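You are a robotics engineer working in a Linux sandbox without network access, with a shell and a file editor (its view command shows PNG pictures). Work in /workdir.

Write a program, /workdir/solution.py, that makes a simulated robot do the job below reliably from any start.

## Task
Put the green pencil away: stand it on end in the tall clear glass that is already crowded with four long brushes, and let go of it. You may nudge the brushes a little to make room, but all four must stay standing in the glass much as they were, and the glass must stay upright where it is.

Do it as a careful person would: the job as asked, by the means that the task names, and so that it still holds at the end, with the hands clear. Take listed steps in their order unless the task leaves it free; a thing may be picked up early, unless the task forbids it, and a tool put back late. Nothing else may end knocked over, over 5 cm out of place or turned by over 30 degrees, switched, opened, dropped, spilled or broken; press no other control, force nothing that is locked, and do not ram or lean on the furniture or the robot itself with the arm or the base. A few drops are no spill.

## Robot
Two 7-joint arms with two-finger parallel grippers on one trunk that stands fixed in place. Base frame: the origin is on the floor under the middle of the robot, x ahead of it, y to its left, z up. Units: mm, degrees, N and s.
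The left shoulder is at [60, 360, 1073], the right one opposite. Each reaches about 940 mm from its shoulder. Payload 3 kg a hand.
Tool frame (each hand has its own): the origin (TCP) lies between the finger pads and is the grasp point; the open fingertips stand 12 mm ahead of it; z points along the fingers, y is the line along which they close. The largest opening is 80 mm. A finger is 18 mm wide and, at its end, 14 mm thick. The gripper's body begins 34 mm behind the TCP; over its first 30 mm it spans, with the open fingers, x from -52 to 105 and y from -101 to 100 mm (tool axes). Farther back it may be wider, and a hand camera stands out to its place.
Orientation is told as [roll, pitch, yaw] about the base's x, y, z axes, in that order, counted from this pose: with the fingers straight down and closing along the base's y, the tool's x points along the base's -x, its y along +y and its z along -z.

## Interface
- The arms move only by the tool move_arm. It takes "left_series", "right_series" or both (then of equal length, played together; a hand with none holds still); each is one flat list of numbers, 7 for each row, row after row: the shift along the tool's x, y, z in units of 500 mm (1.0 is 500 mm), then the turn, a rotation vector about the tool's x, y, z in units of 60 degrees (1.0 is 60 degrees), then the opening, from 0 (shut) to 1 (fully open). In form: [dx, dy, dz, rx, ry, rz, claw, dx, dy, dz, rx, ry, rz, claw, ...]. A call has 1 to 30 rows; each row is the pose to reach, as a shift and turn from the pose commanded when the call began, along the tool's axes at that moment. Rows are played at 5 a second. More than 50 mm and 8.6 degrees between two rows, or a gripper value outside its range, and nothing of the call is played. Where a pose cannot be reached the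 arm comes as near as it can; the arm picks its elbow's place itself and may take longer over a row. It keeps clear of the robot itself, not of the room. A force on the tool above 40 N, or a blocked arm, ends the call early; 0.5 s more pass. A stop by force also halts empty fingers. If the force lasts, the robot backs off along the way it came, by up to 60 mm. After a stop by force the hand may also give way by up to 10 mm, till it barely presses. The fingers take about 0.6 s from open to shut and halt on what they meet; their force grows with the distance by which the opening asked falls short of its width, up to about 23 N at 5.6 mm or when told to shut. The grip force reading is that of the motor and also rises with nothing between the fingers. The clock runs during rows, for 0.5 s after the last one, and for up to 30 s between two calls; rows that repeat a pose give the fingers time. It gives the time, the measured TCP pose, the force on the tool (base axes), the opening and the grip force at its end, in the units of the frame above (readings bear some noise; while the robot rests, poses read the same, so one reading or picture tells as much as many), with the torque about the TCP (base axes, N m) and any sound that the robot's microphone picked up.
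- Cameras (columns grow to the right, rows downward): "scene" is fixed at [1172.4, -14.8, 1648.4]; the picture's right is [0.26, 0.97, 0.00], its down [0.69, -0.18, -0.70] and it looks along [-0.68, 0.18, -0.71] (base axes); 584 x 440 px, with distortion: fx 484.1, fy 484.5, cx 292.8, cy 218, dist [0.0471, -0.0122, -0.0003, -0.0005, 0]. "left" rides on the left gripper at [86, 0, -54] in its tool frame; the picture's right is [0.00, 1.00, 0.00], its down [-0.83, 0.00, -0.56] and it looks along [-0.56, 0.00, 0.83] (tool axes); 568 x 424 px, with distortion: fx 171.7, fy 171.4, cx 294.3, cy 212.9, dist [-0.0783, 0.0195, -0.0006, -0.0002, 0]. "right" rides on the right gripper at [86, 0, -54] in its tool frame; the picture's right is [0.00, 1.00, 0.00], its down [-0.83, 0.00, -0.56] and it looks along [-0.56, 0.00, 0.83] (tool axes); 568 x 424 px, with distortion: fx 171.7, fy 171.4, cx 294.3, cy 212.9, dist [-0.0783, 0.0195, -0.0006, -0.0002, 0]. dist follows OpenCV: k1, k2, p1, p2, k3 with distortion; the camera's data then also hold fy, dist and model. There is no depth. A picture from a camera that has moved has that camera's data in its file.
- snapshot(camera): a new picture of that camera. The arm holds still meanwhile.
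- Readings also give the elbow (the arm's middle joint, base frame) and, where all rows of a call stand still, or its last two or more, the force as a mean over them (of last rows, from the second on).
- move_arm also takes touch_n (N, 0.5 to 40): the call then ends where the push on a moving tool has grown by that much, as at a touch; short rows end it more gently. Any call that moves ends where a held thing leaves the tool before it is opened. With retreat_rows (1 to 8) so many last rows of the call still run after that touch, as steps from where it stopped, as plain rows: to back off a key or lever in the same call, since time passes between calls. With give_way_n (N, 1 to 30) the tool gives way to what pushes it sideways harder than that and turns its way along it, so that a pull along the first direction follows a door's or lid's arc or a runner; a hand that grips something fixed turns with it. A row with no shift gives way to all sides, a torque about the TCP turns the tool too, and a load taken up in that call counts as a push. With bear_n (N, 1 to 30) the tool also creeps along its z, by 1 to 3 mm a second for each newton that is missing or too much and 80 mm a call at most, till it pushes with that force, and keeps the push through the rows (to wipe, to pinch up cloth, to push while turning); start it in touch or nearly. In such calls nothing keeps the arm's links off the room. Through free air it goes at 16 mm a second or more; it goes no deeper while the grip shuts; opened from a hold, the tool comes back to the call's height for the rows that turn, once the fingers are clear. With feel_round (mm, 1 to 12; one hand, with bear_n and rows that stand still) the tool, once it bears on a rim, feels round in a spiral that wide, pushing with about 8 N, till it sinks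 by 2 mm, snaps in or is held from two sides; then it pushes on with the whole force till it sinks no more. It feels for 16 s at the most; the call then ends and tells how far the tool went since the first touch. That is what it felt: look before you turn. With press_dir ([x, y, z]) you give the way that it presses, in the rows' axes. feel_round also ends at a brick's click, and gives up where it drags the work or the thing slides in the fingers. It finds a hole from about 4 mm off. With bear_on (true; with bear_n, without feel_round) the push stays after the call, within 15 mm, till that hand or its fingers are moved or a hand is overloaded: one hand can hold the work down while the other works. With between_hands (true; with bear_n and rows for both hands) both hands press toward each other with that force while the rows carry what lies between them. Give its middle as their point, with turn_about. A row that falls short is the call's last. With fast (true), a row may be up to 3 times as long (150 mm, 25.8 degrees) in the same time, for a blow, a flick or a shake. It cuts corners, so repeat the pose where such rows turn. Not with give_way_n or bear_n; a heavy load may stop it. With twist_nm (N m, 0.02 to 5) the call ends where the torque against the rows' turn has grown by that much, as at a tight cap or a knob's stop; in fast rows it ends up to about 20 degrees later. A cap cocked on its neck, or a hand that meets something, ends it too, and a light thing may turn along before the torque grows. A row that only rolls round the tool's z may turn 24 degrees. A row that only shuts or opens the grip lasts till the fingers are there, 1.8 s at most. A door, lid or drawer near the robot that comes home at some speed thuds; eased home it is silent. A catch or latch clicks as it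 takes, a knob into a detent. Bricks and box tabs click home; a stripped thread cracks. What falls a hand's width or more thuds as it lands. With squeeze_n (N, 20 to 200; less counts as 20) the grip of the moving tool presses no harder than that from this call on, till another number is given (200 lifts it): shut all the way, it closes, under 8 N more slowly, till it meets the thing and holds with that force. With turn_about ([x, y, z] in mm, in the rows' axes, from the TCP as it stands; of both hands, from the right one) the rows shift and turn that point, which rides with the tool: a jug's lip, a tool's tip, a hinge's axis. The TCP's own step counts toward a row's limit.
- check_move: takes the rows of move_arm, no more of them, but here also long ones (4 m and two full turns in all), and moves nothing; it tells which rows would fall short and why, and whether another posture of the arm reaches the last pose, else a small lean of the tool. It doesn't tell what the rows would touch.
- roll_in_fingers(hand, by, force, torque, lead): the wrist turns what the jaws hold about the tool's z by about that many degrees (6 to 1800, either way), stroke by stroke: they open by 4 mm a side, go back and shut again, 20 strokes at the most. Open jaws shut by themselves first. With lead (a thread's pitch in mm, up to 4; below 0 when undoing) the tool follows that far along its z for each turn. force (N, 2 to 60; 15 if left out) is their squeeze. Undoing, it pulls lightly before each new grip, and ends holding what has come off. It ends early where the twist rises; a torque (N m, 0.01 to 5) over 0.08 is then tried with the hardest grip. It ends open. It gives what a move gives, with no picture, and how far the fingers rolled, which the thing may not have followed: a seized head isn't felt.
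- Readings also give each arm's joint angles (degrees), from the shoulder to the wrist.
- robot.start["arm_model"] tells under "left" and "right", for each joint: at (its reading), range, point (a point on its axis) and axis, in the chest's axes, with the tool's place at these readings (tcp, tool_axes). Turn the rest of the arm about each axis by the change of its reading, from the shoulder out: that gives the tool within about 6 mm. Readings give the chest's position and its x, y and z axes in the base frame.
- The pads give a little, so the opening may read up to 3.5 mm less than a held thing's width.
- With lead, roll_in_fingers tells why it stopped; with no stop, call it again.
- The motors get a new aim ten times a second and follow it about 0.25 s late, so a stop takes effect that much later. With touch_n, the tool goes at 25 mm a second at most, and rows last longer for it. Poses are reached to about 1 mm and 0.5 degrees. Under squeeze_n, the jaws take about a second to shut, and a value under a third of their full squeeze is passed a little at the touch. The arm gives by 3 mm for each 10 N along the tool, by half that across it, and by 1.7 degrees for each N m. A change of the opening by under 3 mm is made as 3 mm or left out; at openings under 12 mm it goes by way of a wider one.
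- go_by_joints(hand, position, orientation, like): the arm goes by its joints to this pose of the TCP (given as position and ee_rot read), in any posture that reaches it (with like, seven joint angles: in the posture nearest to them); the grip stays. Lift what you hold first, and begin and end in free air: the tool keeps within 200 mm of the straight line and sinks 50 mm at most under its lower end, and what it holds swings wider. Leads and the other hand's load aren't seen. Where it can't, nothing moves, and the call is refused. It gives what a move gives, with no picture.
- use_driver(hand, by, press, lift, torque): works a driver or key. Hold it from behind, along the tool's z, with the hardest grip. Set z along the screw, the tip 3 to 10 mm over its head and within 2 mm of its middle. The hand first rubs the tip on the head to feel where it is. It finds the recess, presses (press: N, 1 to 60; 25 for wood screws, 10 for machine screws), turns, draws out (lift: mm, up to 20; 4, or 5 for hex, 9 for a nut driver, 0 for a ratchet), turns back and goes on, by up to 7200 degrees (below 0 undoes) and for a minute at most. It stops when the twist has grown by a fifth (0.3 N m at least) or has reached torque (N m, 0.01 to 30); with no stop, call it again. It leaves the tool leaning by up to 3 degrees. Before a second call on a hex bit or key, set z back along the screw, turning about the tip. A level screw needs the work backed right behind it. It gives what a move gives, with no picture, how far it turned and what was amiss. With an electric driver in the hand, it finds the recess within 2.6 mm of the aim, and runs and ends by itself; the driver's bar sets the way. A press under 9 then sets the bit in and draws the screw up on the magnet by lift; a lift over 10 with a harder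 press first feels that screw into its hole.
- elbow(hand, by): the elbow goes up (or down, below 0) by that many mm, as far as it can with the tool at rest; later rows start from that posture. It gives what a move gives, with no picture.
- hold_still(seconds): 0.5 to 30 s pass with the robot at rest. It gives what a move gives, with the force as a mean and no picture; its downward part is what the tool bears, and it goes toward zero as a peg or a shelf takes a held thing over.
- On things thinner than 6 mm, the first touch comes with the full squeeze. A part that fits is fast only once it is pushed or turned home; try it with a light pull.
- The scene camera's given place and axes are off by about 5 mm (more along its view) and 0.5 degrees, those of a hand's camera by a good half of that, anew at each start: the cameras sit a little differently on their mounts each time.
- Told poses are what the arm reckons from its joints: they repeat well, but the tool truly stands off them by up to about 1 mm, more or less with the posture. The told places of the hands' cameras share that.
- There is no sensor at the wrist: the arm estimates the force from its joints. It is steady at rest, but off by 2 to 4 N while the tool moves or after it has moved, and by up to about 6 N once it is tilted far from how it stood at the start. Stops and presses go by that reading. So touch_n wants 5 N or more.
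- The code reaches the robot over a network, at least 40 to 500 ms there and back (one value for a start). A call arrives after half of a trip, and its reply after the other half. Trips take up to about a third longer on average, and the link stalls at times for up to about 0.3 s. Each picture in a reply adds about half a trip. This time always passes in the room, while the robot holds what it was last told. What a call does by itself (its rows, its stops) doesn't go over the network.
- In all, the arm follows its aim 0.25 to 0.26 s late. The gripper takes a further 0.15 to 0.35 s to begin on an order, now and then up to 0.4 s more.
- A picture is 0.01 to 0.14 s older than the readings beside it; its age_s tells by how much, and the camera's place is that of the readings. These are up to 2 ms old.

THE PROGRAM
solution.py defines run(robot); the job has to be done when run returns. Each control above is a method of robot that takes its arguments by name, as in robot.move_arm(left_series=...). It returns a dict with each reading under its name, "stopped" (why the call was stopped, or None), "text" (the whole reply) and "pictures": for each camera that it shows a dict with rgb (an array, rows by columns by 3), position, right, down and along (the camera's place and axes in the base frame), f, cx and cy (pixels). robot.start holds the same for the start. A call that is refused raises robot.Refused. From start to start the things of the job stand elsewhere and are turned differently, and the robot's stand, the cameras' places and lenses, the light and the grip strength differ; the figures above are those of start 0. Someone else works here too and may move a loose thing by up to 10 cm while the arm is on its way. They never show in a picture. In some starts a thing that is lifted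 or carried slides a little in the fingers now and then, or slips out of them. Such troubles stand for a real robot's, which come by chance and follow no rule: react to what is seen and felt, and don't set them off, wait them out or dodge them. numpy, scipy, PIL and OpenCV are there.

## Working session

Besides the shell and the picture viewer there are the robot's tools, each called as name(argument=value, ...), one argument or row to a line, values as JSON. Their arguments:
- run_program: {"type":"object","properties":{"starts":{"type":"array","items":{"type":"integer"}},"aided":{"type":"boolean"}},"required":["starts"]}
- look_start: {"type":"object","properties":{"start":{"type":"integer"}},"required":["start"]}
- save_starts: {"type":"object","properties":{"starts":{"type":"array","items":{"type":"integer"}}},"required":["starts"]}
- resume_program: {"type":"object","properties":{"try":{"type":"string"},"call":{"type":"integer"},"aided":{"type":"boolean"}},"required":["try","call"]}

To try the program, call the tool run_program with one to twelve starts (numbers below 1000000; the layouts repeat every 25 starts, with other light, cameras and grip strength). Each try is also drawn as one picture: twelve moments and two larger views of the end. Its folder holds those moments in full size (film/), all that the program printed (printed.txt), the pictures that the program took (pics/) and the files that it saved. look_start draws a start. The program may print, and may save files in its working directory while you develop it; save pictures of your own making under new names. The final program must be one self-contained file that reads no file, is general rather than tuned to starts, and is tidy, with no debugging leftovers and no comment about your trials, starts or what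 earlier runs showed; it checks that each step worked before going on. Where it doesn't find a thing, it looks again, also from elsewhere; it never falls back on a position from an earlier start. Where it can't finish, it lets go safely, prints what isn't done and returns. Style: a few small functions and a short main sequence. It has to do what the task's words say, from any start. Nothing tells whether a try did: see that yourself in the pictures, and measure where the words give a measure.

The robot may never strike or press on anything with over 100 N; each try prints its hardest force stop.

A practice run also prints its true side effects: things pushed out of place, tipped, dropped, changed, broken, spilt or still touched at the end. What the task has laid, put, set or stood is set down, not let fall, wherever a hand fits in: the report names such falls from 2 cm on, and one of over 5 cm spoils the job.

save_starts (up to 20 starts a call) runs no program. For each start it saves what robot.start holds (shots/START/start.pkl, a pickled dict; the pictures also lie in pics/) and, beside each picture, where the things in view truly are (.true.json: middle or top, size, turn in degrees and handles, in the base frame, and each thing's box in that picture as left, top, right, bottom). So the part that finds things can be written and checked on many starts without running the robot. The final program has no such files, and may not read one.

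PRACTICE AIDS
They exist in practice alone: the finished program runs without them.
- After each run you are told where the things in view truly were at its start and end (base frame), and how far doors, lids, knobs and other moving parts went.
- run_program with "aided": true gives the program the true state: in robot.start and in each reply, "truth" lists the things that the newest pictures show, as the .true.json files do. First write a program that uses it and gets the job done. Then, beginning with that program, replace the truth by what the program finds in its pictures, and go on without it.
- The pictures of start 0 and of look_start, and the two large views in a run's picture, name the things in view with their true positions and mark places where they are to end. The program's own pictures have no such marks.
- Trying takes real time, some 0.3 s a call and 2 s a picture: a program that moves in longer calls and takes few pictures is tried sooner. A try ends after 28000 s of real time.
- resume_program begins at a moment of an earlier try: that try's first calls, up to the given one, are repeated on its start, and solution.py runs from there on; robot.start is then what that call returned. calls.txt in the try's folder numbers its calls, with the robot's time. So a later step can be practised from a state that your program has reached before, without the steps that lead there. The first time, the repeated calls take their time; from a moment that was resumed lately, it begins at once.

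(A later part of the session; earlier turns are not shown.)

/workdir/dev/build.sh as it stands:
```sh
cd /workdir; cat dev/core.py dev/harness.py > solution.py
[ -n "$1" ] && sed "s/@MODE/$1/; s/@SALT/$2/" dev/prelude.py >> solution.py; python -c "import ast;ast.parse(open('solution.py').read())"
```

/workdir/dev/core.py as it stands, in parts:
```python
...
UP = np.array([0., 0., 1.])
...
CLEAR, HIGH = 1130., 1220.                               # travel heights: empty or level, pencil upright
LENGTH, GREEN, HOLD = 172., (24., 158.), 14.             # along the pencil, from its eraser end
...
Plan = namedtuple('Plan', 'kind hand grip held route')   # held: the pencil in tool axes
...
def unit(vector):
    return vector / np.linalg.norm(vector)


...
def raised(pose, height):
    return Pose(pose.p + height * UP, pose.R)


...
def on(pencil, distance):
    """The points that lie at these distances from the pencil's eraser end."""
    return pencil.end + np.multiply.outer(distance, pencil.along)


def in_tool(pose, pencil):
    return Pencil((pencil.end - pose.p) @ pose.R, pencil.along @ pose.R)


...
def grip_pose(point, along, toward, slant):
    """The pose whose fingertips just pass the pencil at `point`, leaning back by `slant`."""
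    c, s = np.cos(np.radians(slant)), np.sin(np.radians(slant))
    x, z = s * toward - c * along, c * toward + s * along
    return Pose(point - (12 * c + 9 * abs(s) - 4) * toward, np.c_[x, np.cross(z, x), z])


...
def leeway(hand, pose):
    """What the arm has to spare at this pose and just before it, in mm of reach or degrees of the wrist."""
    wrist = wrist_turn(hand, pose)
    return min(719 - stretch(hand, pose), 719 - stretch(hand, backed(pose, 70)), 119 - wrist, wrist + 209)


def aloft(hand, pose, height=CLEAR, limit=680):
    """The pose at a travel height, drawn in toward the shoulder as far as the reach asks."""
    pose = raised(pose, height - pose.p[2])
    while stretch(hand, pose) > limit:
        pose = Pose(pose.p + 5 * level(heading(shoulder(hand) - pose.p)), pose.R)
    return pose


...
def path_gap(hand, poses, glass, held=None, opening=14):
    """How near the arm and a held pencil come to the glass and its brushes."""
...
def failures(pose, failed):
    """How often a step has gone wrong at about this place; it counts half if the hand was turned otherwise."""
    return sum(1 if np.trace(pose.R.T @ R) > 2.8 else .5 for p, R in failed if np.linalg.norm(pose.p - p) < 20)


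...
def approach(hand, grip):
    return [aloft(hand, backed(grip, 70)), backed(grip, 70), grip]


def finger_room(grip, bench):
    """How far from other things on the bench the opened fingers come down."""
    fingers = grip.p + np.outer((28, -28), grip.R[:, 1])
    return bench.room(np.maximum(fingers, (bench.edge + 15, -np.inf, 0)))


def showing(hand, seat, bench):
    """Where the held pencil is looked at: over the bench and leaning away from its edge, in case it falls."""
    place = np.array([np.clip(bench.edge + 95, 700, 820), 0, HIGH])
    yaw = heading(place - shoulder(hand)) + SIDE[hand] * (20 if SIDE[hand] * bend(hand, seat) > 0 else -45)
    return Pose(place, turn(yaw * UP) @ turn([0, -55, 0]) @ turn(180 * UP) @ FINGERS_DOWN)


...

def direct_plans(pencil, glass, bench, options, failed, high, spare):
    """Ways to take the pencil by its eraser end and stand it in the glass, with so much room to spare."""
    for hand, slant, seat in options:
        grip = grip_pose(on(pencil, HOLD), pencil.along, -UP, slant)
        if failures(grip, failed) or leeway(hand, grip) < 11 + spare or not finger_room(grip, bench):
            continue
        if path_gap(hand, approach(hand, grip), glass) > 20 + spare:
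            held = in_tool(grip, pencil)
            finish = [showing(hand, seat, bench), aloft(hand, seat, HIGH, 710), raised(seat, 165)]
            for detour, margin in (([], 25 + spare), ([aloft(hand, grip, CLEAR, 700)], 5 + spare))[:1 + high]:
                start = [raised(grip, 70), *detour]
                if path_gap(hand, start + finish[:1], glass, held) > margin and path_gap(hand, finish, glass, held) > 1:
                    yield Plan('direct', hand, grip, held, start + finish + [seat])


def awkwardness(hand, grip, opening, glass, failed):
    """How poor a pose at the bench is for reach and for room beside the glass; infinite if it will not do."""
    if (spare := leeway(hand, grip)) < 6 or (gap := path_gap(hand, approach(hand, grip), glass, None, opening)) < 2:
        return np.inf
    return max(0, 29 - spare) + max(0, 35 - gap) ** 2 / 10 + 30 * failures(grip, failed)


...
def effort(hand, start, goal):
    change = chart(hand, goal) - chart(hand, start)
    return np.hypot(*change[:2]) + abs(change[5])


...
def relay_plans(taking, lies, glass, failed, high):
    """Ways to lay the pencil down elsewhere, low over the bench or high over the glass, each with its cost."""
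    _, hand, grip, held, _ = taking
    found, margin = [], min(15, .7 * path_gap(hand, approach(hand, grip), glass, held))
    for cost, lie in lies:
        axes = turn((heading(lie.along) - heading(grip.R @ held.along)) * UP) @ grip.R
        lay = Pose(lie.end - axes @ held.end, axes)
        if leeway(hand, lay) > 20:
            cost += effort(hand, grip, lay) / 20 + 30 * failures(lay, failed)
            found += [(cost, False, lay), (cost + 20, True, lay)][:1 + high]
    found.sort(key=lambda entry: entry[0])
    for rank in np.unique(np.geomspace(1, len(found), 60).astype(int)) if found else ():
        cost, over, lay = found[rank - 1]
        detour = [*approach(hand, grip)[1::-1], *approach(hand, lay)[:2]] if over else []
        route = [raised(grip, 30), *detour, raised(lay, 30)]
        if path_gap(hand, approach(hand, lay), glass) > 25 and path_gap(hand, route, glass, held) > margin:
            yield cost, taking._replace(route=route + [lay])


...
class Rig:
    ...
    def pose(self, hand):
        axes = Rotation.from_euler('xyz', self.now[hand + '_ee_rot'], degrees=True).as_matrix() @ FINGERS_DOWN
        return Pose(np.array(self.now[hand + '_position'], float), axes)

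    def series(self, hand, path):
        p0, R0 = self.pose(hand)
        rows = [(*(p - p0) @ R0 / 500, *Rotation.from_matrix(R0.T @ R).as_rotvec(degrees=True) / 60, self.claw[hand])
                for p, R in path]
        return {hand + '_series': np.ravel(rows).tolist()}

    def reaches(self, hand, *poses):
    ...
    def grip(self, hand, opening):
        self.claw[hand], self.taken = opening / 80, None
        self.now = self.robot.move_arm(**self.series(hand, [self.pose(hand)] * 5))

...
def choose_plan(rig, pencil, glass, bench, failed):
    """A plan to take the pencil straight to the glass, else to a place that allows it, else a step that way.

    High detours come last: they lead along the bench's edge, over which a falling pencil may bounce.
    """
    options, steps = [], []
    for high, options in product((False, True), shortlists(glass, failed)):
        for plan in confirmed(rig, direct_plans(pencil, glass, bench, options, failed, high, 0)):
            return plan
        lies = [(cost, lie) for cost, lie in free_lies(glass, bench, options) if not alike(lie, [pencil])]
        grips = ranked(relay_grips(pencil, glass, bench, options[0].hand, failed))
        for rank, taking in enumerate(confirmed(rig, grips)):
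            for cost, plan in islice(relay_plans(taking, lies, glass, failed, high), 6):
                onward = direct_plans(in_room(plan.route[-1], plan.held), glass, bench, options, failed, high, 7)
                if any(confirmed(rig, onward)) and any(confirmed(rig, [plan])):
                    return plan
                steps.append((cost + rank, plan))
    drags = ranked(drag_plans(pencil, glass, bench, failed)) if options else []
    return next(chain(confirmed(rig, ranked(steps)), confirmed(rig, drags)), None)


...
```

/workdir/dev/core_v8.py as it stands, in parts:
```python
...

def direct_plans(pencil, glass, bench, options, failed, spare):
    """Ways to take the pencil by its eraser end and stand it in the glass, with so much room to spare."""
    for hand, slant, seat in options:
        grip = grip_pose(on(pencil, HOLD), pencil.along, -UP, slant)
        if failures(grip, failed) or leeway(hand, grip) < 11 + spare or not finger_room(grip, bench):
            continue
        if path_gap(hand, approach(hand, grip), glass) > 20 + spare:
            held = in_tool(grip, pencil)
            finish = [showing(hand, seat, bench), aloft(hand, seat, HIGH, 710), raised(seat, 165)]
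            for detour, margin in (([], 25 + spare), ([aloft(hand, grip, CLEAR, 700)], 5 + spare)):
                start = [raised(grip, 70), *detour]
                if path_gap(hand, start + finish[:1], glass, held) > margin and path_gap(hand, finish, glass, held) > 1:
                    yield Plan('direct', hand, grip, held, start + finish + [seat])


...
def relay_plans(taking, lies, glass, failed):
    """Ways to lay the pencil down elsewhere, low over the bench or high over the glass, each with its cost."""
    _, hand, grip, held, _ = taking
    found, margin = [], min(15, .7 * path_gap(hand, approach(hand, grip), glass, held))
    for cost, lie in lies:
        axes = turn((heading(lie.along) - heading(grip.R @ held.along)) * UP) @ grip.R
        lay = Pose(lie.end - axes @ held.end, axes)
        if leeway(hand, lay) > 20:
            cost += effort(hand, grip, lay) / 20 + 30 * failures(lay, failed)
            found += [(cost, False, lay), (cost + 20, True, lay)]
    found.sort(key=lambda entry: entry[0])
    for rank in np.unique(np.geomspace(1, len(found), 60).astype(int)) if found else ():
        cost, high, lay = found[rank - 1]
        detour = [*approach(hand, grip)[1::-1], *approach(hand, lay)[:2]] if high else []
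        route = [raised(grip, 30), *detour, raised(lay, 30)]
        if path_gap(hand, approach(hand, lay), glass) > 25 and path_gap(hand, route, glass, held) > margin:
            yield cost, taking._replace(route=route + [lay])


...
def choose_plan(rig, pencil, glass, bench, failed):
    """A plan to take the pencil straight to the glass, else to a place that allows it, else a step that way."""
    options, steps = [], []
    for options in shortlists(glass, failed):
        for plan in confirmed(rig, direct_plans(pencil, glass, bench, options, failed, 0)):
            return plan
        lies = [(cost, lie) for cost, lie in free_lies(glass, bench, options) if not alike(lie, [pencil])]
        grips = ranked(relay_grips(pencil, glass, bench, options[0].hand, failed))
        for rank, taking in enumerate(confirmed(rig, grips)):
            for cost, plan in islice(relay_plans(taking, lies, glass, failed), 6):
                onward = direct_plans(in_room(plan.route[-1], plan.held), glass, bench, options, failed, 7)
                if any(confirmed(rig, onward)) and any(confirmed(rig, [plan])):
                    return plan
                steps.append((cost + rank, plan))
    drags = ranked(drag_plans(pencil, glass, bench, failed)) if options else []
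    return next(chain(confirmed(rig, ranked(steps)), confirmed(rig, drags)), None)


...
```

run_program(
  starts=[325,329,341,336,344],
  aided=true,
)

```text
start 325: the program ran to its end; ended at 560 s after 206 calls; force stops 0; side effects: none; picture: runs/037_start325/film.png
truly, at the start (base frame, mm): pencil middle [631.0, -140.0, 804.0], turned -101.0 degrees; tall glass middle [641.0, 468.0, 875.0], turned -169.0 degrees; art brush middle [623.0, 458.0, 926.0], turned -151.0 degrees; art brush middle [631.0, 449.0, 926.0], turned -119.0 degrees; art brush middle [648.0, 447.0, 926.0], turned -71.0 degrees; art brush middle [657.0, 456.0, 924.0], turned -75.0 degrees; eraser middle [750.0, -83.0, 806.0], turned -90.0 degrees
truly, at the end (base frame, mm): pencil middle [634.0, 482.0, 899.0], turned -77.0 degrees; tall glass middle [641.0, 468.0, 875.0], turned -169.0 degrees; art brush middle [623.0, 458.0, 926.0], turned -151.0 degrees; art brush middle [631.0, 449.0, 926.0], turned -119.0 degrees; art brush middle [648.0, 447.0, 926.0], turned -72.0 degrees; art brush middle [657.0, 456.0, 924.0], turned -75.0 degrees
truly, parts that move: engraver emergency stop slides from 0 (shut) to 6 (open) mm: 0 at the start, 0 to 0 on the way, 0 at the end; engraver park button slides from 0 (shut) to 3 (open) mm: -0 at the start, -0 to -0 on the way, -0 at the end
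find_pencil [ 631.3 -140. ] -101 err -0.0 0.3 0.5 [2.4s]
choose_plan DIRECT left slant 0 at [644. -69.] n5 to [632. 488.] way -108 checks 1 [1.1s]
see_sag 0.4720028337461836 inhand [ 0.3 -0.6  0.9] sag 0.7 [0.1s]
Trying again: TEST put back from showing
PARK WITH PENCIL
find_pencil [ 630.6 -140. ] -101 err 0.1 -0.4 0.1 [2.3s]
choose_plan DIRECT left slant 20 at [644. -69.] n5 to [626. 488.] way -89 checks 2 [0.9s]
Trying again: the pencil has slipped out of the fingers
find_pencil [ 634.7 -133.5] -103 err -0.7 0.6 0.4 [2.3s]
choose_plan DIRECT left slant 20 at [650. -63.] n5 to [629. 491.] way -89 checks 1 [0.7s]
Trying again: the pencil has slipped out of the fingers
find_pencil [749.3 -73.7] -20 err -1.1 0.9 0.3 [2.3s]
choose_plan DIRECT left slant 20 at [681. -49.] n5 to [633. 494.] way -90 checks 1 [0.7s]
Trying again: the pencil has slipped out of the fingers
find_pencil [699.3  23.1] -25 err 0.2 0.2 -0.6 [2.3s]
choose_plan DIRECT left slant 20 at [634.  53.] n5 to [629. 491.] way -89 checks 1 [0.9s]
Trying again: the pencil has slipped out of the fingers
find_pencil [693.5 -31.5] 25 err 0.7 0.3 0.2 [2.3s]
choose_plan DIRECT left slant 20 at [628. -62.] n5 to [637. 495.] way -90 checks 1 [0.9s]
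see_sag 0.8479785637287588 inhand [0.7 0.1 0.7] sag 0.7 [0.2s]
Trying again: TEST put back from glass
find_pencil [694.7 -31.8] 25 err -0.1 0.3 0.3 [2.3s]
choose_plan DIRECT left slant 0 at [630. -63.] n5 to [626. 488.] way -72 checks 2 [1.0s]
see_sag 2.908339065906975 inhand [0.  0.5 4.3] sag 3.3 [0.1s]
Done: the pencil stands in the glass, and the brushes are as they were.

start 329: the program ran to its end; ended at 881 s after 351 calls; force stops 0; side effects: none; picture: runs/037_start329/film.png
truly, at the start (base frame, mm): pencil middle [766.0, -39.0, 804.0], turned -124.0 degrees; tall glass middle [772.0, 92.0, 875.0], turned 114.0 degrees; art brush middle [758.0, 107.0, 926.0], turned 133.0 degrees; art brush middle [751.0, 98.0, 926.0], turned 164.0 degrees; art brush middle [753.0, 80.0, 926.0], turned -148.0 degrees; art brush middle [764.0, 73.0, 924.0], turned -151.0 degrees
truly, at the end (base frame, mm): pencil middle [783.0, 83.0, 899.0], turned 140.0 degrees; tall glass middle [772.0, 92.0, 875.0], turned 114.0 degrees; art brush middle [758.0, 107.0, 926.0], turned 133.0 degrees; art brush middle [751.0, 98.0, 926.0], turned 164.0 degrees; art brush middle [753.0, 80.0, 926.0], turned -148.0 degrees; art brush middle [764.0, 73.0, 924.0], turned -151.0 degrees
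truly, parts that move: engraver emergency stop slides from 0 (shut) to 6 (open) mm: 0 at the start, 0 to 0 on the way, 0 at the end
find_pencil [767.1 -39.4] -124 err -0.3 1.1 -0.1 [2.4s]
choose_plan RELAY right slant 12 at [767. -39.] n3 to [ 800. -250.] way 120 checks 25 [7.6s]
find_pencil [ 802.  -250.3] -60 err 0.3 -0.2 0.2 [2.3s]
choose_plan RELAY right slant -33 at [ 789. -228.] n3 to [775. -57.] way 15 checks 29 [8.9s]
find_pencil [801.  -49.5] 14 err 0.9 -0.7 -0.5 [2.3s]
choose_plan DIRECT left slant 20 at [731. -68.] n5 to [793. 116.] way -92 checks 1 [0.7s]
see_sag 0.323813594516275 inhand [ 0.4 -0.4  0.6] sag 0.6 [0.1s]
Trying again: TEST put back from showing
find_pencil [802.3 -50.9] 14 err 0.0 -0.9 0.1 [2.3s]
choose_plan DIRECT left slant 20 at [732. -68.] n5 to [792. 116.] way -92 checks 2 [0.6s]
see_sag 3.3857197745617102 inhand [ 0.3 -0.2  4.2] sag 2.9 [0.1s]
Trying again: TEST put back from glass
find_pencil [805.1 -51.8] 14 err 0.9 -1.0 0.2 [2.3s]
choose_plan DIRECT right slant 10 at [735. -69.] n5 to [793.  71.] way 91 checks 2 [0.6s]
Trying again: the pencil has slipped out of the fingers
find_pencil [800.9 -53.1] 14 err 0.9 -0.3 -0.2 [2.3s]
choose_plan DIRECT right slant 10 at [731. -70.] n5 to [793.  71.] way 91 checks 1 [0.6s]
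Trying again: the pencil has slipped out of the fingers
find_pencil [809.8 -54.9] -15 err 1.7 0.6 0.2 [2.3s]
choose_plan RELAY right slant 12 at [810. -55.] n3 to [ 825. -100.] way -15 checks 14 [5.7s]
find_pencil [825.4 -97.8] -15 err 1.5 -0.4 -0.3 [2.4s]
choose_plan DIRECT right slant 10 at [756. -79.] n5 to [793.  71.] way 91 checks 1 [0.6s]
Trying again: the pencil has slipped out of the fingers
find_pencil [811.1 -88.4] -27 err 0.8 -1.2 0.0 [2.3s]
choose_plan RELAY right slant 12 at [811. -88.] n3 to [ 825. -100.] way -15 checks 3 [1.5s]
find_pencil [827.  -99.1] -15 err 1.9 0.5 -0.3 [2.3s]
choose_plan DIRECT right slant 10 at [758. -80.] n5 to [793.  71.] way 91 checks 1 [0.7s]
see_sag -0.03069996858683675 inhand [ 1.3 -1.3  0.6] sag 0.8 [0.1s]
Done: the pencil stands in the glass, and the brushes are as they were.

start 341: the program ran to its end; ended at 468 s after 330 calls; force stops 0; side effects: none; picture: runs/037_start341/film.png
truly, at the start (base frame, mm): pencil middle [795.0, -154.0, 804.0], turned 92.0 degrees; tall glass middle [891.0, -44.0, 875.0], turned -173.0 degrees; art brush middle [872.0, -53.0, 926.0], turned -154.0 degrees; art brush middle [879.0, -62.0, 926.0], turned -123.0 degrees; art brush middle [897.0, -65.0, 926.0], turned -75.0 degrees; art brush middle [906.0, -57.0, 924.0], turned -78.0 degrees
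truly, at the end (base frame, mm): pencil middle [883.0, -27.0, 899.0], turned -57.0 degrees; tall glass middle [891.0, -44.0, 875.0], turned -173.0 degrees; art brush middle [872.0, -53.0, 926.0], turned -154.0 degrees; art brush middle [879.0, -62.0, 926.0], turned -123.0 degrees; art brush middle [897.0, -65.0, 926.0], turned -75.0 degrees; art brush middle [906.0, -57.0, 924.0], turned -78.0 degrees
find_pencil [ 796.6 -152.5] 92 err 1.5 -1.6 -0.3 [2.3s]
choose_plan RELAY right slant 12 at [ 797. -152.] n3 to [ 850. -300.] way 75 checks 43 [7.7s]
find_pencil [ 850.2 -301.4] 75 err -0.3 -0.3 -0.5 [2.3s]
choose_plan DIRECT right slant 10 at [ 831. -371.] n5 to [881. -24.] way -30 checks 39 [6.6s]
Trying again: the fingers did not shut on the pencil
find_pencil [ 855.3 -245.8] 75 err 0.2 -0.2 -0.4 [2.3s]
choose_plan DIRECT right slant 10 at [ 836. -315.] n5 to [881. -24.] way -30 checks 33 [6.1s]
see_sag 0.10215214186949018 inhand [-0.2 -0.2  0. ] sag -0.0 [0.1s]
Trying again: TEST put back from showing
find_pencil [ 855.8 -245.2] 75 err -0.3 0.2 -0.4 [2.3s]
choose_plan DIRECT right slant 10 at [ 837. -315.] n5 to [882. -24.] way -30 checks 34 [5.6s]
see_sag 0.760830421433881 inhand [ 1.6 -0.1  0.2] sag 0.5 [0.2s]
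Trying again: TEST put back from glass
find_pencil [ 855.5 -247. ] 74 err -1.1 0.2 0.5 [2.3s]
choose_plan DIRECT right slant 10 at [ 836. -316.] n5 to [881. -24.] way -30 checks 34 [6.1s]
see_sag 0.3808296612569538 inhand [ 0.3 -0.1  0.1] sag 0.1 [0.2s]
Done: the pencil stands in the glass, and the brushes are as they were.

start 336: the program ran to its end; ended at 356 s after 130 calls; force stops 0; side effects: none; picture: runs/037_start336/film.png
truly, at the start (base frame, mm): pencil middle [774.0, -62.0, 804.0], turned 50.0 degrees; tall glass middle [697.0, 195.0, 875.0], turned -106.0 degrees; art brush middle [698.0, 174.0, 926.0], turned -88.0 degrees; art brush middle [709.0, 177.0, 926.0], turned -56.0 degrees; art brush middle [719.0, 192.0, 926.0], turned -8.0 degrees; art brush middle [715.0, 204.0, 924.0], turned -11.0 degrees
truly, at the end (base frame, mm): pencil middle [680.0, 204.0, 900.0], turned -29.0 degrees; tall glass middle [697.0, 195.0, 875.0], turned -106.0 degrees; art brush middle [698.0, 174.0, 926.0], turned -88.0 degrees; art brush middle [709.0, 177.0, 926.0], turned -56.0 degrees; art brush middle [719.0, 192.0, 926.0], turned -8.0 degrees; art brush middle [715.0, 204.0, 924.0], turned -12.0 degrees
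truly, parts that move: engraver emergency stop slides from 0 (shut) to 6 (open) mm: 0 at the start, 0 to 0 on the way, 0 at the end
find_pencil [776.  -60.5] 50 err 2.5 -0.6 -0.3 [2.3s]
choose_plan DIRECT right slant 10 at [ 729. -115.] n5 to [668. 193.] way -18 checks 1 [0.8s]
Trying again: the fingers did not shut on the pencil
find_pencil [740.1  24. ] 51 err 1.5 -0.2 -0.2 [2.3s]
choose_plan DIRECT left slant 10 at [695. -32.] n5 to [679. 200.] way -77 checks 1 [0.8s]
see_sag -0.4143838392251532 inhand [1.2 0.9 0.9] sag 1.0 [0.1s]
Trying again: TEST put back from showing
find_pencil [740.9  23.7] 51 err 1.8 -1.0 -0.0 [2.4s]
choose_plan DIRECT left slant 0 at [696. -32.] n5 to [679. 199.] way -78 checks 2 [0.8s]
see_sag 0.2900483459165702 inhand [2.  0.1 1.3] sag 1.2 [0.1s]
Trying again: TEST put back from glass
find_pencil [740.9  22.5] 51 err 0.9 -0.4 0.3 [2.3s]
choose_plan DIRECT right slant 20 at [696. -34.] n5 to [673. 206.] way -12 checks 2 [0.2s]
see_sag -0.3492478902429998 inhand [ 0.6 -0.1  1. ] sag 0.9 [0.1s]
Done: the pencil stands in the glass, and the brushes are as they were.

start 344: the program ran to its end; ended at 683 s after 429 calls; force stops 0; side effects: none; picture: runs/037_start344/film.png
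truly, at the start (base frame, mm): pencil middle [719.0, -295.0, 804.0], turned -135.0 degrees; tall glass middle [738.0, -170.0, 875.0], turned -130.0 degrees; art brush middle [730.0, -190.0, 926.0], turned -112.0 degrees; art brush middle [742.0, -191.0, 926.0], turned -80.0 degrees; art brush middle [757.0, -182.0, 926.0], turned -32.0 degrees; art brush middle [758.0, -169.0, 924.0], turned -35.0 degrees
truly, at the end (base frame, mm): pencil middle [722.0, -162.0, 899.0], turned -54.0 degrees; tall glass middle [738.0, -170.0, 875.0], turned -130.0 degrees; art brush middle [730.0, -190.0, 926.0], turned -111.0 degrees; art brush middle [742.0, -191.0, 926.0], turned -80.0 degrees; art brush middle [757.0, -182.0, 926.0], turned -32.0 degrees; art brush middle [758.0, -169.0, 924.0], turned -35.0 degrees
find_pencil [ 717.6 -295.9] -135 err 1.6 -0.3 -0.4 [2.3s]
choose_plan RELAY right slant 12 at [ 718. -296.] n3 to [ 725. -450.] way 90 checks 51 [17.2s]
find_pencil [ 725.4 -449.5] -90 err 0.5 -0.6 0.1 [2.3s]
choose_plan DIRECT right slant 0 at [ 725. -378.] n6 to [ 719. -163.] way -78 checks 81 [30.4s]
see_sag -0.4161223186529263 inhand [ 2.3  0.1 -0.8] sag -0.4 [0.2s]
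Trying again: TEST put back from showing
PARK WITH PENCIL
find_pencil [ 725.2 -448.8] -90 err -0.2 -0.8 -0.3 [2.3s]
choose_plan DIRECT right slant 10 at [ 726. -377.] n6 to [ 715. -163.] way -54 checks 82 [30.2s]
see_sag -0.13090791975307062 inhand [ 2.7  0.  -0.4] sag 0.4 [0.1s]
Trying again: TEST put back from glass
PARK WITH PENCIL
find_pencil [ 724.7 -448.8] -91 err 0.9 -1.2 0.1 [2.3s]
choose_plan DIRECT right slant 0 at [ 726. -377.] n6 to [ 719. -163.] way -78 checks 82 [61.7s]
see_sag 0.18423010322555827 inhand [ 1.7  0.3 -0. ] sag 0.1 [0.2s]
Done: the pencil stands in the glass, and the brushes are as they were.
```

```bash
cd /workdir && for s in 325 344; do grep -B5 -A3 "PARK WITH" runs/037_start$s/trace.txt | cut -c1-300 | sed 's/| left_pos.*//'; echo; done; cat dev/m.txt
```

```text
check_hang right [ 529.6 -204.6 1209.7] err [-0.5 -0.5 -0.3] [ 24 -29 -10 140  43  38 -69] F [-1.7, -1.9, -4.1] open 80.1 t 72.6  inhand [-86.5  -7.1 247.5] sag 51.8 
see_sag 0.4720028337461836 inhand [ 0.3 -0.6  0.9] sag 0.7 [0.1s]
rise right [ 530.  -204.5 1220.3] err [0.4 0.1 0.3] [ 23 -30 -10 139  42  39 -67] F [-1.3, -0.9, -3.7] open 80.1 t 73.9  inhand [-78.4  -6.8 254.4] sag 53.8 
rest right [ 499.9 -420.  1170.1] [  1 -21  -7 126  -3  75 -41] dt 1.8  inhand [-357.5  251.3    7.3] sag -4.3 t: 75.7 
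  check 8 left hand would fall short: row 7, 8 (row 7: joint 7 at its end (1 is at the shoulder); short by 20.0 mm and 114.0 degrees; another posture of the arm reaches the last pose)
PARK WITH PENCIL
rest left [ 499.8  419.7 1170.2] [  1 -21  -7 126  -3  75 -40] dt 4.7  inhand [ 1.  -0.1  1.2] sag 1.0 t: 80.4 
lay_down left [644.1 -69.  829.8] err [-0.4  0.3 -0.2] [ 27  49  12  82 -12  50 -58] F [0.1, -0.9, 1.7] open 6.3 t 85.4  inhand [ 0.8 -0.4  6.7] sag 5.3 
lower left [643.7 -69.6 813.1] err [-0.8 -0.3  9.1] [ 27  51  12  81 -12  49 -58] F [-0.5, -0.9, 1.7] open 6.5 t 87.7  inhand [ 0.3 -0.1  1.4] sag 1.1 stopped in row 8 (left hand): the force on the tool changed by as much as was asked; the commanded pose now lies on the row's line, as far along as t

stand_in_glass right [ 765.1    0.4 1220.2] err [0.1 0.4 0.2] [  11   22   20   86  -55   28 -121] F [1.3, -1.8, -2.0] open 6.5 t 251.1  inhand [ 2.1  0.7 -1.2] sag -0.8 
check_hang left [ 580.3  205.5 1210. ] err [ 0.2  0.1 -0.2] [ 22 -20 -10 132  46  39 -72] F [3.4, -0.3, -2.4] open 79.9 t 253.6  inhand [-63.2   2.4 217.7] sag 52.7 
see_sag -0.4161223186529263 inhand [ 2.3  0.1 -0.8] sag -0.4 [0.2s]
rest left [ 499.6  420.5 1169.8] [  1 -21  -8 126  -3  75 -40] dt 3.0  inhand [-361.  -215.     4.7] sag -4.7 t: 256.6 
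  check 11 right hand would fall short: row 7, 8, 9, 10, 11 (row 7: joint 7 at its end (1 is at the shoulder); short by 13.0 mm and 90.0 degrees; another posture of the arm reaches the last pose)
PARK WITH PENCIL
rest right [ 500.1 -420.1 1170.1] [ -1 -21  -6 126  -2  75 -41] dt 4.1  inhand [ 1.   0.6 -1.5] sag -1.1 t: 260.7 
lay_down right [ 725.4 -377.6  829.8] err [ 0.1 -0.1 -0.2] [  0  39  -2 100   2  42  87] F [-0.5, 2.6, 2.1] open 6.5 t 267.9  inhand [ 0.6  0.7 -1.3] sag -1.0 
lower right [ 725.7 -377.4  811. ] err [0.4 0.1 7. ] [ 0 41 -2 99  2 40 87] F [-1.5, 0.9, 2.6] open 6.5 t 270.5  inhand [ 0.4  0.3 -1.1] sag -0.9 stopped in row 9 (right hand): the force on the tool changed by as much as was asked; the commanded pose now lies on the row's line, as far along as the t
--
rise left [ 579.9  204.2 1219.8] err [-0.3  0.4 -0.2] [ 24 -20 -11 131  45  40 -71] F [1.9, 1.0, -2.8] open 79.9 t 422.0  inhand [-56.9  14.7 219.8] sag 45.0 
rest left [ 499.8  420.3 1170. ] [  2 -21  -8 126  -3  75 -40] dt 2.4  inhand [-373.2 -207.5   -3. ] sag -15.0 t: 424.4 
stand_in_glass right [ 715.2 -163.2 1136.8] err [ 0.3 -0.1  0.8] [ 23  23  12  98 -88  86 -57] F [0.0, -1.2, -0.9] open 6.5 t 429.5  inhand [ 1.8 -0.5 -0.1] sag 0.4 
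stand_in_glass right [ 714.4 -163.   985.3] err [-0.5  0.1  0.3] [ 25  35  10  99 -90  86 -44] F [1.6, -1.4, -1.4] open 6.5 t 436.7  inhand [ 2.5 -0.   0.6] sag 1.1 
  check 15 right hand would fall short: row 13, 14, 15 (row 13: joint 7 at its end (1 is at the shoulder); short by 4.0 mm and 30.0 degrees; another posture of the arm reaches the last pose)
PARK WITH PENCIL
rise right [ 714.9 -162.4 1220.2] err [0.5 0.6 0.2] [ 25  18  10  94 -86  87 -66] F [1.3, -1.0, -4.6] open 6.5 t 439.5  inhand [ 2.5  0.1 -0.1] sag 0.5 
rest right [ 500.2 -420.  1170.2] [  0 -21  -7 126  -2  75 -41] dt 3.2  inhand [ 1.2 -0.2 -0.5] sag -0.1 t: 442.7 
lay_down right [ 725.  -377.4  831.7] err [-0.6 -0.6  0.3] [  3  38  -3 100 -12  42 100] F [-1.1, 0.8, -0.9] open 6.5 t 449.9  inhand [ 1.3  0.7 -0.9] sag -0.4 

any Counter({'re-di': 57, 'di': 30, 'dr-re-di': 4, 'di^': 3, 're-di^': 2, 're-re-di': 1, 'hi-di^': 1, 'dr-dr-re-re-di': 1, 'none': 1}) time [ 1.7  10.52 48.  ]
   (51, 'any') drL-drL-reL-reL-diR [869.   7.] -147 [ 776. -110.] 140 697 593 4.4
   (98, 'any') none [850. 377.] -60 [778. 408.] -96 660 984 3.6
far Counter({'re-di': 49, 'di': 27, 'dr-re-di': 6, 'dr-di': 4, 'hi-di': 3, 'dr-dr-re-di': 3, 're-re-di': 3, 'dr-dr-re-re-re-re-re': 1, 'dr-dr-di': 1, 'dr-re-di^': 1, 'none': 1, 're-re-di^': 1}) time [ 1.8   7.49 18.8 ]
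   (6, 'far') drR-drR-reR-diR [ 889. -148.] 146 [874. -61.] 158 707 107 5.6
   (8, 'far') drL-drL-reL-reL-reL-reL-reL [894. 201.] -104 [852. -53.] 168 726 78 11.3
   (24, 'far') drL-drL-reL-diR [895. 163.] 83 [ 898. -137.] 32 726 1009 3.7
   (41, 'far') none [880. 240.] 80 [915. 121.] 170 725 0 0.7
   (69, 'far') drL-drL-reL-diL [916. 218.] -106 [850.  64.] 57 700 1287 4.3
```

```bash
cd /workdir && cat runs/0[23]*/trace.txt | grep "^  check" | sed 's/^  check [0-9]* //; s/[0-9.]\+/N/g; s/row N\(, N\)*/row/; s/left\|right/H/' | cut -c1-90 | sort | uniq -c | sort -rn | head -8
python - <<'E'
s=open('dev/core.py').read()
def rep(a,b):
    global s
    assert s.count(a)==1,a
    s=s.replace(a,b)
rep("""        p0, R0 = self.pose(hand)
        rows = [(*(p - p0) @ R0 / 500, *Rotation.from_matrix(R0.T @ R).as_rotvec(degrees=True) / 60, self.claw[hand])
                for p, R in path]
        return {hand + '_series': np.ravel(rows).tolist()}
""","""        (p0, R0), last, rows = self.pose(hand), np.zeros(3), []
        for p, R in path:
            spin = Rotation.from_matrix(R0.T @ R).as_rotvec(degrees=True)
            last = spin if np.linalg.norm(spin - last) < 180 else spin - 360 * unit(spin)    # on past a half turn
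            rows += [*(p - p0) @ R0 / 500, *last / 60, self.claw[hand]]
        return {hand + '_series': list(map(float, rows))}
""")
rep("""def showing(hand, seat, bench):
    \"\"\"Where the held pencil is looked at: over the bench and leaning away from its edge, in case it falls.\"\"\"
    place = np.array([np.clip(bench.edge + 95, 700, 820), 0, HIGH])
""","""def carrying(hand, seat, bench, y):
    \"\"\"The pose for carrying the pencil high: over the bench and leaning away from its edge, in case it falls.\"\"\"
    place = np.array([np.clip(bench.edge + 95, 700, 820), y, HIGH])
""")
rep("""            finish = [showing(hand, seat, bench), aloft(hand, seat, HIGH, 710), raised(seat, 165)]
            for detour, margin in (([], 25 + spare), ([aloft(hand, grip, CLEAR, 700)], 5 + spare))[:1 + high]:
                start = [raised(grip, 70), *detour]
                if path_gap(hand, start + finish[:1], glass, held) > margin and path_gap(hand, finish, glass, held) > 1:
                    yield Plan('direct', hand, grip, held, start + finish + [seat])
""","""            for stops in ([0], [grip.p[1], 0]):
                start = [raised(grip, 70), *(carrying(hand, seat, bench, y) for y in stops)]
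                finish = [start[-1], aloft(hand, seat, HIGH, 710), raised(seat, 165)]
                if path_gap(hand, start, glass, held) > 25 + spare and path_gap(hand, finish, glass, held) > 1:
                    yield Plan('direct', hand, grip, held, start + finish[1:] + [seat])
""")
rep("def direct_plans(pencil, glass, bench, options, failed, high, spare):","def direct_plans(pencil, glass, bench, options, failed, spare):")
rep("options, failed, high, 0)):","options, failed, 0)):")
rep("options, failed, high, 7)","options, failed, 7)")
rep("""            cost += effort(hand, grip, lay) / 20 + 30 * failures(lay, failed)
            found += [(cost, False, lay), (cost + 20, True, lay)][:1 + high]
""","""            found.append((cost + effort(hand, grip, lay) / 20 + 30 * failures(lay, failed) + 20 * high, lay))
""")
rep("        cost, over, lay = found[rank - 1]\n","        cost, lay = found[rank - 1]\n")
rep("*approach(hand, lay)[:2]] if over else []","*approach(hand, lay)[:2]] if high else []")
rep("    High detours come last: they lead along the bench's edge, over which a falling pencil may bounce.\n",
    "    Lifting it level over the glass comes last: that leads along the bench's edge, over which it might fall.\n")
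open('dev/core.py','w').write(s)
E
awk 'length>120' dev/core.py; tail -n 16 solution.py > dev/putback.py; cat dev/putback.py | head -3; time python dev/cover3.py 100 any
```

```text
   1165 every row is in reach
      3 H hand would fall short: row (row N: joint N at its end (N is at the shoulder); short by N
_n = {'hang': 0, 'glass': 0}
_ch = check_hang
def check_hang(rig, plan):
any Counter({'re-di': 44, 'di': 28, 're-di^': 12, 'di^': 7, 'dr-re-di': 3, 'dr-re-di^': 1, 're-re-di': 1, 're-re-di^': 1, 'hi-di^': 1, 'dr-dr-re-re-di^': 1, 'none': 1}) time [ 1.7   3.57 19.7 ]
   (51, 'any') drL-drL-reL-reL-di^R [869.   7.] -147 [ 776. -110.] 140 697 593 4.3
   (98, 'any') none [850. 377.] -60 [778. 408.] -96 660 984 3.5
real	2m11.280s
user	3m50.632s
sys	0m0.322s
```

```bash
cd /workdir && python - <<'E'
s=open('dev/core.py').read()
a=s.index('def direct_plans'); b=s.index('def awkwardness')
s=s[:a]+'''def direct_plans(pencil, glass, bench, options, failed, spare):
    """Ways to take the pencil by its eraser end and stand it in the glass, with so much room to spare."""
    for detour, (hand, slant, seat) in product((False, True), options):
        grip = grip_pose(on(pencil, HOLD), pencil.along, -UP, slant)
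        if failures(grip, failed) or leeway(hand, grip) < 11 + spare or not finger_room(grip, bench):
            continue
        held, above = in_tool(grip, pencil), [carrying(hand, seat, bench, grip.p[1])] if detour else []
        route = [raised(grip, 70), *above, carrying(hand, seat, bench, 0), aloft(hand, seat, HIGH, 710),
                 raised(seat, 165)]
        if (path_gap(hand, approach(hand, grip), glass) > 20 + spare and path_gap(hand, route[-3:], glass, held) > 1
                and path_gap(hand, route[:-2], glass, held) > 25 + spare):
            yield Plan('direct', hand, grip, held, route + [seat])


'''+s[b:]
open('dev/core.py','w').write(s)
E
awk 'length>120' dev/core.py; cp dev/core.py dev/core_v10.py; sh dev/build.sh; echo >> solution.py; cat dev/putback.py >> solution.py; python -c "import ast;ast.parse(open('solution.py').read())"
```

```text
(no output)
```

run_program(
  starts=[350,369,354,359],
  aided=true,
)

```text
start 350: the program ran to its end; ended at 680 s after 242 calls; force stops 1, the hardest at 40 N; side effects: pencil is still touched; picture: runs/038_start350/film.png
truly, at the start (base frame, mm): pencil middle [631.0, -140.0, 804.0], turned -101.0 degrees; tall glass middle [641.0, 468.0, 875.0], turned -169.0 degrees; art brush middle [623.0, 458.0, 926.0], turned -151.0 degrees; art brush middle [631.0, 449.0, 926.0], turned -119.0 degrees; art brush middle [648.0, 447.0, 926.0], turned -71.0 degrees; art brush middle [657.0, 456.0, 924.0], turned -75.0 degrees
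truly, at the end (base frame, mm): pencil middle [69.0, 114.0, 143.0], turned 146.0 degrees; tall glass middle [641.0, 468.0, 875.0], turned -169.0 degrees; art brush middle [623.0, 458.0, 926.0], turned -151.0 degrees; art brush middle [631.0, 449.0, 926.0], turned -119.0 degrees; art brush middle [648.0, 447.0, 926.0], turned -71.0 degrees; art brush middle [657.0, 456.0, 924.0], turned -75.0 degrees
truly, parts that move: engraver emergency stop slides from 0 (shut) to 6 (open) mm: 0 at the start, 0 to 0 on the way, 0 at the end; engraver park button slides from 0 (shut) to 3 (open) mm: -0 at the start, -0 to -0 on the way, -0 at the end; engraver hood turns from 0 (shut) to 135 (open) degrees: -0 at the start, -0 to -0 on the way, -0 at the end; engraver start button slides from 0 (shut) to 3 (open) mm: -0 at the start, -0 to -0 on the way, -0 at the end
find_pencil [ 631.6 -139.8] -100 err -0.4 0.6 0.6 [2.1s]
choose_plan DIRECT left slant 10 at [645. -69.] n5 to [640. 494.] way -108 checks 1 [0.6s]
Trying again: the pencil has slipped out of the fingers
find_pencil [660.  -83.9] 45 err 0.0 0.1 0.2 [2.1s]
choose_plan DIRECT left slant 0 at [ 609. -135.] n5 to [636. 491.] way -108 checks 1 [0.6s]
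see_sag 0.3076017890234574 inhand [ 0.3 -0.1  0.9] sag 0.7 [0.1s]
Trying again: TEST put back from showing
find_pencil [659.6 -84. ] 46 err -0.3 0.2 0.6 [2.1s]
choose_plan DIRECT left slant 20 at [ 609. -135.] n5 to [630. 491.] way -89 checks 2 [0.7s]
Trying again: the pencil has slipped out of the fingers
find_pencil [788.3 -76.2] 125 err -4.1 1.3 0.3 [2.1s]
choose_plan RELAY right slant -20 at [803. -97.] n3 to [693. 125.] way 105 checks 3 [1.8s]
find_pencil [702.9  94.8] -75 err 0.5 0.8 -0.4 [2.2s]
choose_plan DIRECT left slant 20 at [685. 164.] n5 to [630. 491.] way -89 checks 1 [0.7s]
Trying again: the pencil has slipped out of the fingers
find_pencil [738.4  72.2] -41 err 0.3 1.8 0.0 [2.2s]
choose_plan DIRECT left slant 20 at [684. 119.] n5 to [633. 494.] way -90 checks 1 [0.9s]
see_sag 5.441319764055061 inhand [ 1.9 -0.4  5.7] sag 4.6 [0.1s]
Trying again: TEST put back from glass
find_pencil [741.7  70.8] -41 err 0.8 1.7 -0.1 [2.2s]
choose_plan DIRECT left slant 20 at [687. 118.] n5 to [614. 490.] way -53 checks 2 [0.9s]
see_sag 1.284479805431283 inhand [ 0.6 -0.4  0.1] sag 0.3 [0.1s]
Trying again: the pencil has slipped out of the fingers
find_pencil None [9.5s]
Not done: the pencil was found neither on the bench nor in the glass.

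start 369: the program ran to its end; ended at 932 s after 319 calls; force stops 0; side effects: none; picture: runs/038_start369/film.png
truly, at the start (base frame, mm): pencil middle [719.0, -295.0, 804.0], turned -135.0 degrees; tall glass middle [738.0, -170.0, 875.0], turned -130.0 degrees; art brush middle [730.0, -189.0, 926.0], turned -111.0 degrees; art brush middle [742.0, -191.0, 926.0], turned -80.0 degrees; art brush middle [757.0, -182.0, 926.0], turned -32.0 degrees; art brush middle [758.0, -169.0, 924.0], turned -35.0 degrees
truly, at the end (base frame, mm): pencil middle [723.0, -161.0, 899.0], turned -43.0 degrees; tall glass middle [738.0, -170.0, 875.0], turned -130.0 degrees; art brush middle [730.0, -189.0, 926.0], turned -112.0 degrees; art brush middle [742.0, -191.0, 926.0], turned -80.0 degrees; art brush middle [757.0, -182.0, 926.0], turned -32.0 degrees; art brush middle [758.0, -169.0, 924.0], turned -35.0 degrees
 12 at [ 720. -296.] n3 to [ 725. -450.] way 90 checks 3 [1.9s]
find_pencil [ 727.2 -449.5] -90 err 0.5 0.2 0.4 [2.1s]
choose_plan DIRECT right slant 0 at [ 727. -378.] n6 to [ 741. -147.] way -72 checks 1 [1.3s]
Trying again: the pencil has slipped out of the fingers
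find_pencil [ 726.9 -448.2] -90 err 1.2 0.9 0.3 [2.1s]
choose_plan DIRECT right slant 0 at [ 727. -376.] n6 to [ 723. -155.] way -78 checks 1 [1.0s]
Trying again: the pencil has slipped out of the fingers
find_pencil [ 729.9 -436.8] -91 err -1.3 0.9 0.0 [2.1s]
choose_plan DIRECT right slant 0 at [ 731. -365.] n6 to [ 721. -159.] way -78 checks 1 [1.0s]
Trying again: the pencil has slipped out of the fingers
find_pencil [ 729.7 -433.5] -90 err 0.5 0.7 0.7 [2.2s]
choose_plan DIRECT right slant 0 at [ 730. -362.] n6 to [ 723. -155.] way -78 checks 1 [1.0s]
Trying again: the pencil has slipped out of the fingers
find_pencil [ 744.2 -433. ] -79 err 1.1 0.0 0.6 [2.1s]
choose_plan DIRECT right slant 0 at [ 731. -362.] n6 to [ 723. -155.] way -78 checks 1 [1.2s]
Trying again: the pencil has slipped out of the fingers
find_pencil [ 756.5 -430.4] -70 err 0.6 0.3 -0.0 [2.1s]
choose_plan DIRECT right slant 0 at [ 732. -363.] n6 to [ 721. -164.] way -78 checks 1 [0.6s]
see_sag 2.0593473574466366 inhand [-2.  -0.9  4.1] sag 3.0 [0.1s]
Trying again: TEST put back from showing
find_pencil [ 757.1 -432.6] -70 err 0.6 -0.2 0.1 [2.2s]
choose_plan DIRECT right slant 0 at [ 732. -365.] n6 to [ 719. -157.] way -48 checks 2 [1.0s]
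Trying again: something is in the way of the hand
find_pencil [ 757.2 -432.8] -70 err 0.8 -0.0 0.1 [2.2s]
choose_plan RELAY right slant -0 at [ 738. -380.] n3 to [ 725. -456.] way 0 checks 3 [2.4s]
find_pencil [ 725.7 -398.2] 90 err 0.8 -0.7 0.1 [2.2s]
choose_plan DIRECT right slant 0 at [ 726. -470.] n6 to [ 732. -147.] way -72 checks 1 [0.8s]
Trying again: the pencil has slipped out of the fingers
find_pencil [ 727.  -406.2] 89 err 0.8 -1.0 0.4 [2.2s]
choose_plan DIRECT right slant 20 at [ 726. -478.] n6 to [ 717. -158.] way -59 checks 1 [0.9s]
see_sag 0.8563850584689308 inhand [ 1.8 -0.8  0.9] sag 1.3 [0.2s]
Trying again: TEST put back from glass
Trying again: the pencil has slipped out of the fingers
find_pencil [ 752.7 -456.7] 90 err -0.7 -0.8 0.7 [2.2s]
choose_plan DIRECT right slant 0 at [ 752. -529.] n6 to [ 718. -158.] way -42 checks 2 [1.2s]
see_sag -1.3059891302194047 inhand [-1.5 -0.3  0.3] sag 0.1 [0.1s]
Done: the pencil stands in the glass, and the brushes are as they were.

start 354: the program ran to its end; ended at 589 s after 257 calls; force stops 0; side effects: none; picture: runs/038_start354/film.png
truly, at the start (base frame, mm): pencil middle [766.0, -39.0, 804.0], turned -124.0 degrees; tall glass middle [772.0, 92.0, 875.0], turned 114.0 degrees; art brush middle [758.0, 107.0, 926.0], turned 133.0 degrees; art brush middle [751.0, 98.0, 926.0], turned 164.0 degrees; art brush middle [753.0, 80.0, 926.0], turned -148.0 degrees; art brush middle [764.0, 73.0, 924.0], turned -151.0 degrees
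truly, at the end (base frame, mm): pencil middle [783.0, 82.0, 899.0], turned 139.0 degrees; tall glass middle [772.0, 92.0, 875.0], turned 114.0 degrees; art brush middle [758.0, 107.0, 926.0], turned 133.0 degrees; art brush middle [751.0, 98.0, 926.0], turned 164.0 degrees; art brush middle [753.0, 80.0, 926.0], turned -148.0 degrees; art brush middle [764.0, 73.0, 925.0], turned -152.0 degrees
truly, parts that move: engraver emergency stop slides from 0 (shut) to 6 (open) mm: 0 at the start, 0 to 0 on the way, 0 at the end
find_pencil [766.5 -39.6] -124 err 0.2 0.7 0.2 [2.1s]
choose_plan RELAY right slant -42 at [810.  25.] n3 to [ 705. -125.] way 105 checks 23 [9.1s]
find_pencil [ 725.  -200.6] -75 err 0.6 -0.1 -0.1 [2.1s]
choose_plan DIRECT left slant 20 at [ 707. -131.] n6 to [784. 115.] way -97 checks 1 [0.8s]
see_sag 3.6073886892001092 inhand [2.1 0.6 4.5] sag 3.9 [0.1s]
Trying again: TEST put back from showing
Trying again: the pencil has slipped out of the fingers
find_pencil [ 808.4 -168.6] 13 err 0.2 -0.6 -0.4 [2.1s]
choose_plan RELAY right slant 22 at [ 808. -169.] n3 to [ 800. -150.] way -15 checks 10 [4.7s]
find_pencil [ 801.7 -152.9] -15 err 2.4 -2.4 0.2 [2.1s]
choose_plan DIRECT left slant 20 at [ 732. -134.] n5 to [793. 116.] way -92 checks 1 [0.7s]
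see_sag 0.2586006018892793 inhand [1.4 0.6 0.2] sag 0.7 [0.1s]
Trying again: TEST put back from glass
find_pencil [ 801.  -155.2] -15 err 2.5 -1.6 0.4 [2.2s]
choose_plan DIRECT left slant 20 at [ 731. -137.] n5 to [767. 127.] way -101 checks 2 [0.8s]
Trying again: the pencil has slipped out of the fingers
find_pencil [ 808.4 -104.9] 16 err 0.1 -1.0 0.3 [2.2s]
choose_plan RELAY left slant -33 at [ 734. -127.] n3 to [725. -70.] way 15 checks 17 [7.5s]
find_pencil [800.1 -47.8] 16 err 1.7 1.8 -0.4 [2.1s]
choose_plan DIRECT right slant 20 at [731. -67.] n5 to [788.  64.] way 86 checks 1 [0.7s]
see_sag 0.2598062963197415 inhand [ 1.7 -0.8  1.5] sag 1.7 [0.1s]
Done: the pencil stands in the glass, and the brushes are as they were.

start 359: the program ran to its end; ended at 983 s after 385 calls; force stops 0; side effects: none; picture: runs/038_start359/film.png
truly, at the start (base frame, mm): pencil middle [791.0, -58.0, 804.0], turned -89.0 degrees; tall glass middle [707.0, -29.0, 875.0], turned 51.0 degrees; art brush middle [715.0, -10.0, 926.0], turned 69.0 degrees; art brush middle [703.0, -8.0, 926.0], turned 100.0 degrees; art brush middle [688.0, -18.0, 926.0], turned 148.0 degrees; art brush middle [687.0, -30.0, 924.0], turned 145.0 degrees; eraser middle [800.0, -280.0, 806.0], turned -90.0 degrees
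truly, at the end (base frame, mm): pencil middle [724.0, -22.0, 899.0], turned -134.0 degrees; tall glass middle [707.0, -29.0, 875.0], turned 51.0 degrees; art brush middle [715.0, -10.0, 926.0], turned 69.0 degrees; art brush middle [703.0, -8.0, 926.0], turned 100.0 degrees; art brush middle [688.0, -18.0, 926.0], turned 148.0 degrees; art brush middle [687.0, -30.0, 924.0], turned 145.0 degrees
8.3] -88 err 0.3 -0.8 0.5 [2.1s]
choose_plan RELAY right slant -33 at [791. -92.] n3 to [ 734. -333.] way 105 checks 3 [1.2s]
Trying again: something is in the way of the hand
find_pencil [ 775.1 -109.5] -89 err -0.5 -0.9 0.5 [2.2s]
choose_plan RELAY right slant 22 at [ 775. -110.] n3 to [ 725. -300.] way 105 checks 3 [1.2s]
find_pencil [ 724.9 -300.3] -75 err 0.0 -1.2 0.3 [2.2s]
choose_plan DIRECT right slant 0 at [ 706. -231.] n5 to [723. -37.] way 90 checks 1 [0.5s]
Trying again: the pencil has slipped out of the fingers
find_pencil [ 716.1 -276.3] -74 err 0.0 -1.0 -0.1 [2.1s]
choose_plan DIRECT right slant 0 at [ 696. -207.] n5 to [723. -37.] way 90 checks 1 [0.5s]
see_sag 2.4461067354451247 inhand [-0.4  0.4  3.4] sag 2.6 [0.1s]
Trying again: TEST put back from showing
Trying again: the pencil has slipped out of the fingers
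find_pencil [ 715.9 -272.8] -74 err -0.5 -1.0 0.4 [2.1s]
choose_plan DIRECT right slant 0 at [ 696. -204.] n5 to [724. -37.] way 90 checks 2 [0.5s]
see_sag 0.2725242824423861 inhand [1.  0.7 0.8] sag 0.7 [0.1s]
Trying again: TEST put back from glass
find_pencil [ 715.8 -273.9] -73 err -0.4 -1.2 0.7 [2.1s]
choose_plan DIRECT right slant 10 at [ 695. -205.] n6 to [727. -38.] way 114 checks 2 [0.5s]
Trying again: the pencil has slipped out of the fingers
find_pencil [ 713.  -266.3] -73 err -1.0 -0.8 0.7 [2.1s]
choose_plan DIRECT right slant 10 at [ 692. -197.] n6 to [727. -38.] way 114 checks 1 [0.5s]
Trying again: the pencil has slipped out of the fingers
find_pencil [ 703.8 -235.9] -73 err -0.5 -1.1 0.0 [2.2s]
choose_plan RELAY right slant 0 at [ 704. -236.] n3 to [ 775. -400.] way 0 checks 3 [1.4s]
find_pencil [ 775.  -399.5] -59 err -0.9 -0.6 0.5 [5.9s]
choose_plan DIRECT right slant 20 at [ 738. -337.] n5 to [726. -39.] way 109 checks 1 [0.5s]
Trying again: the pencil has slipped out of the fingers
find_pencil [ 726.7 -149.6] -44 err -0.5 -1.3 0.1 [2.2s]
choose_plan RELAY right slant 12 at [ 727. -150.] n3 to [ 775. -400.] way 120 checks 3 [1.3s]
find_pencil [ 773.7 -402. ] -60 err -0.7 -1.2 0.5 [8.7s]
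choose_plan DIRECT right slant 20 at [ 737. -340.] n5 to [726. -35.] way 109 checks 1 [0.5s]
Trying again: the pencil has slipped out of the fingers
find_pencil [ 765.6 -391.4] -60 err 0.1 -0.6 0.3 [8.7s]
choose_plan DIRECT right slant 20 at [ 729. -329.] n5 to [727. -39.] way 109 checks 1 [0.5s]
see_sag 4.717187635490018 inhand [ 1.9 -0.1  5.3] sag 4.3 [0.1s]
Done: the pencil stands in the glass, and the brushes are as they were.
```

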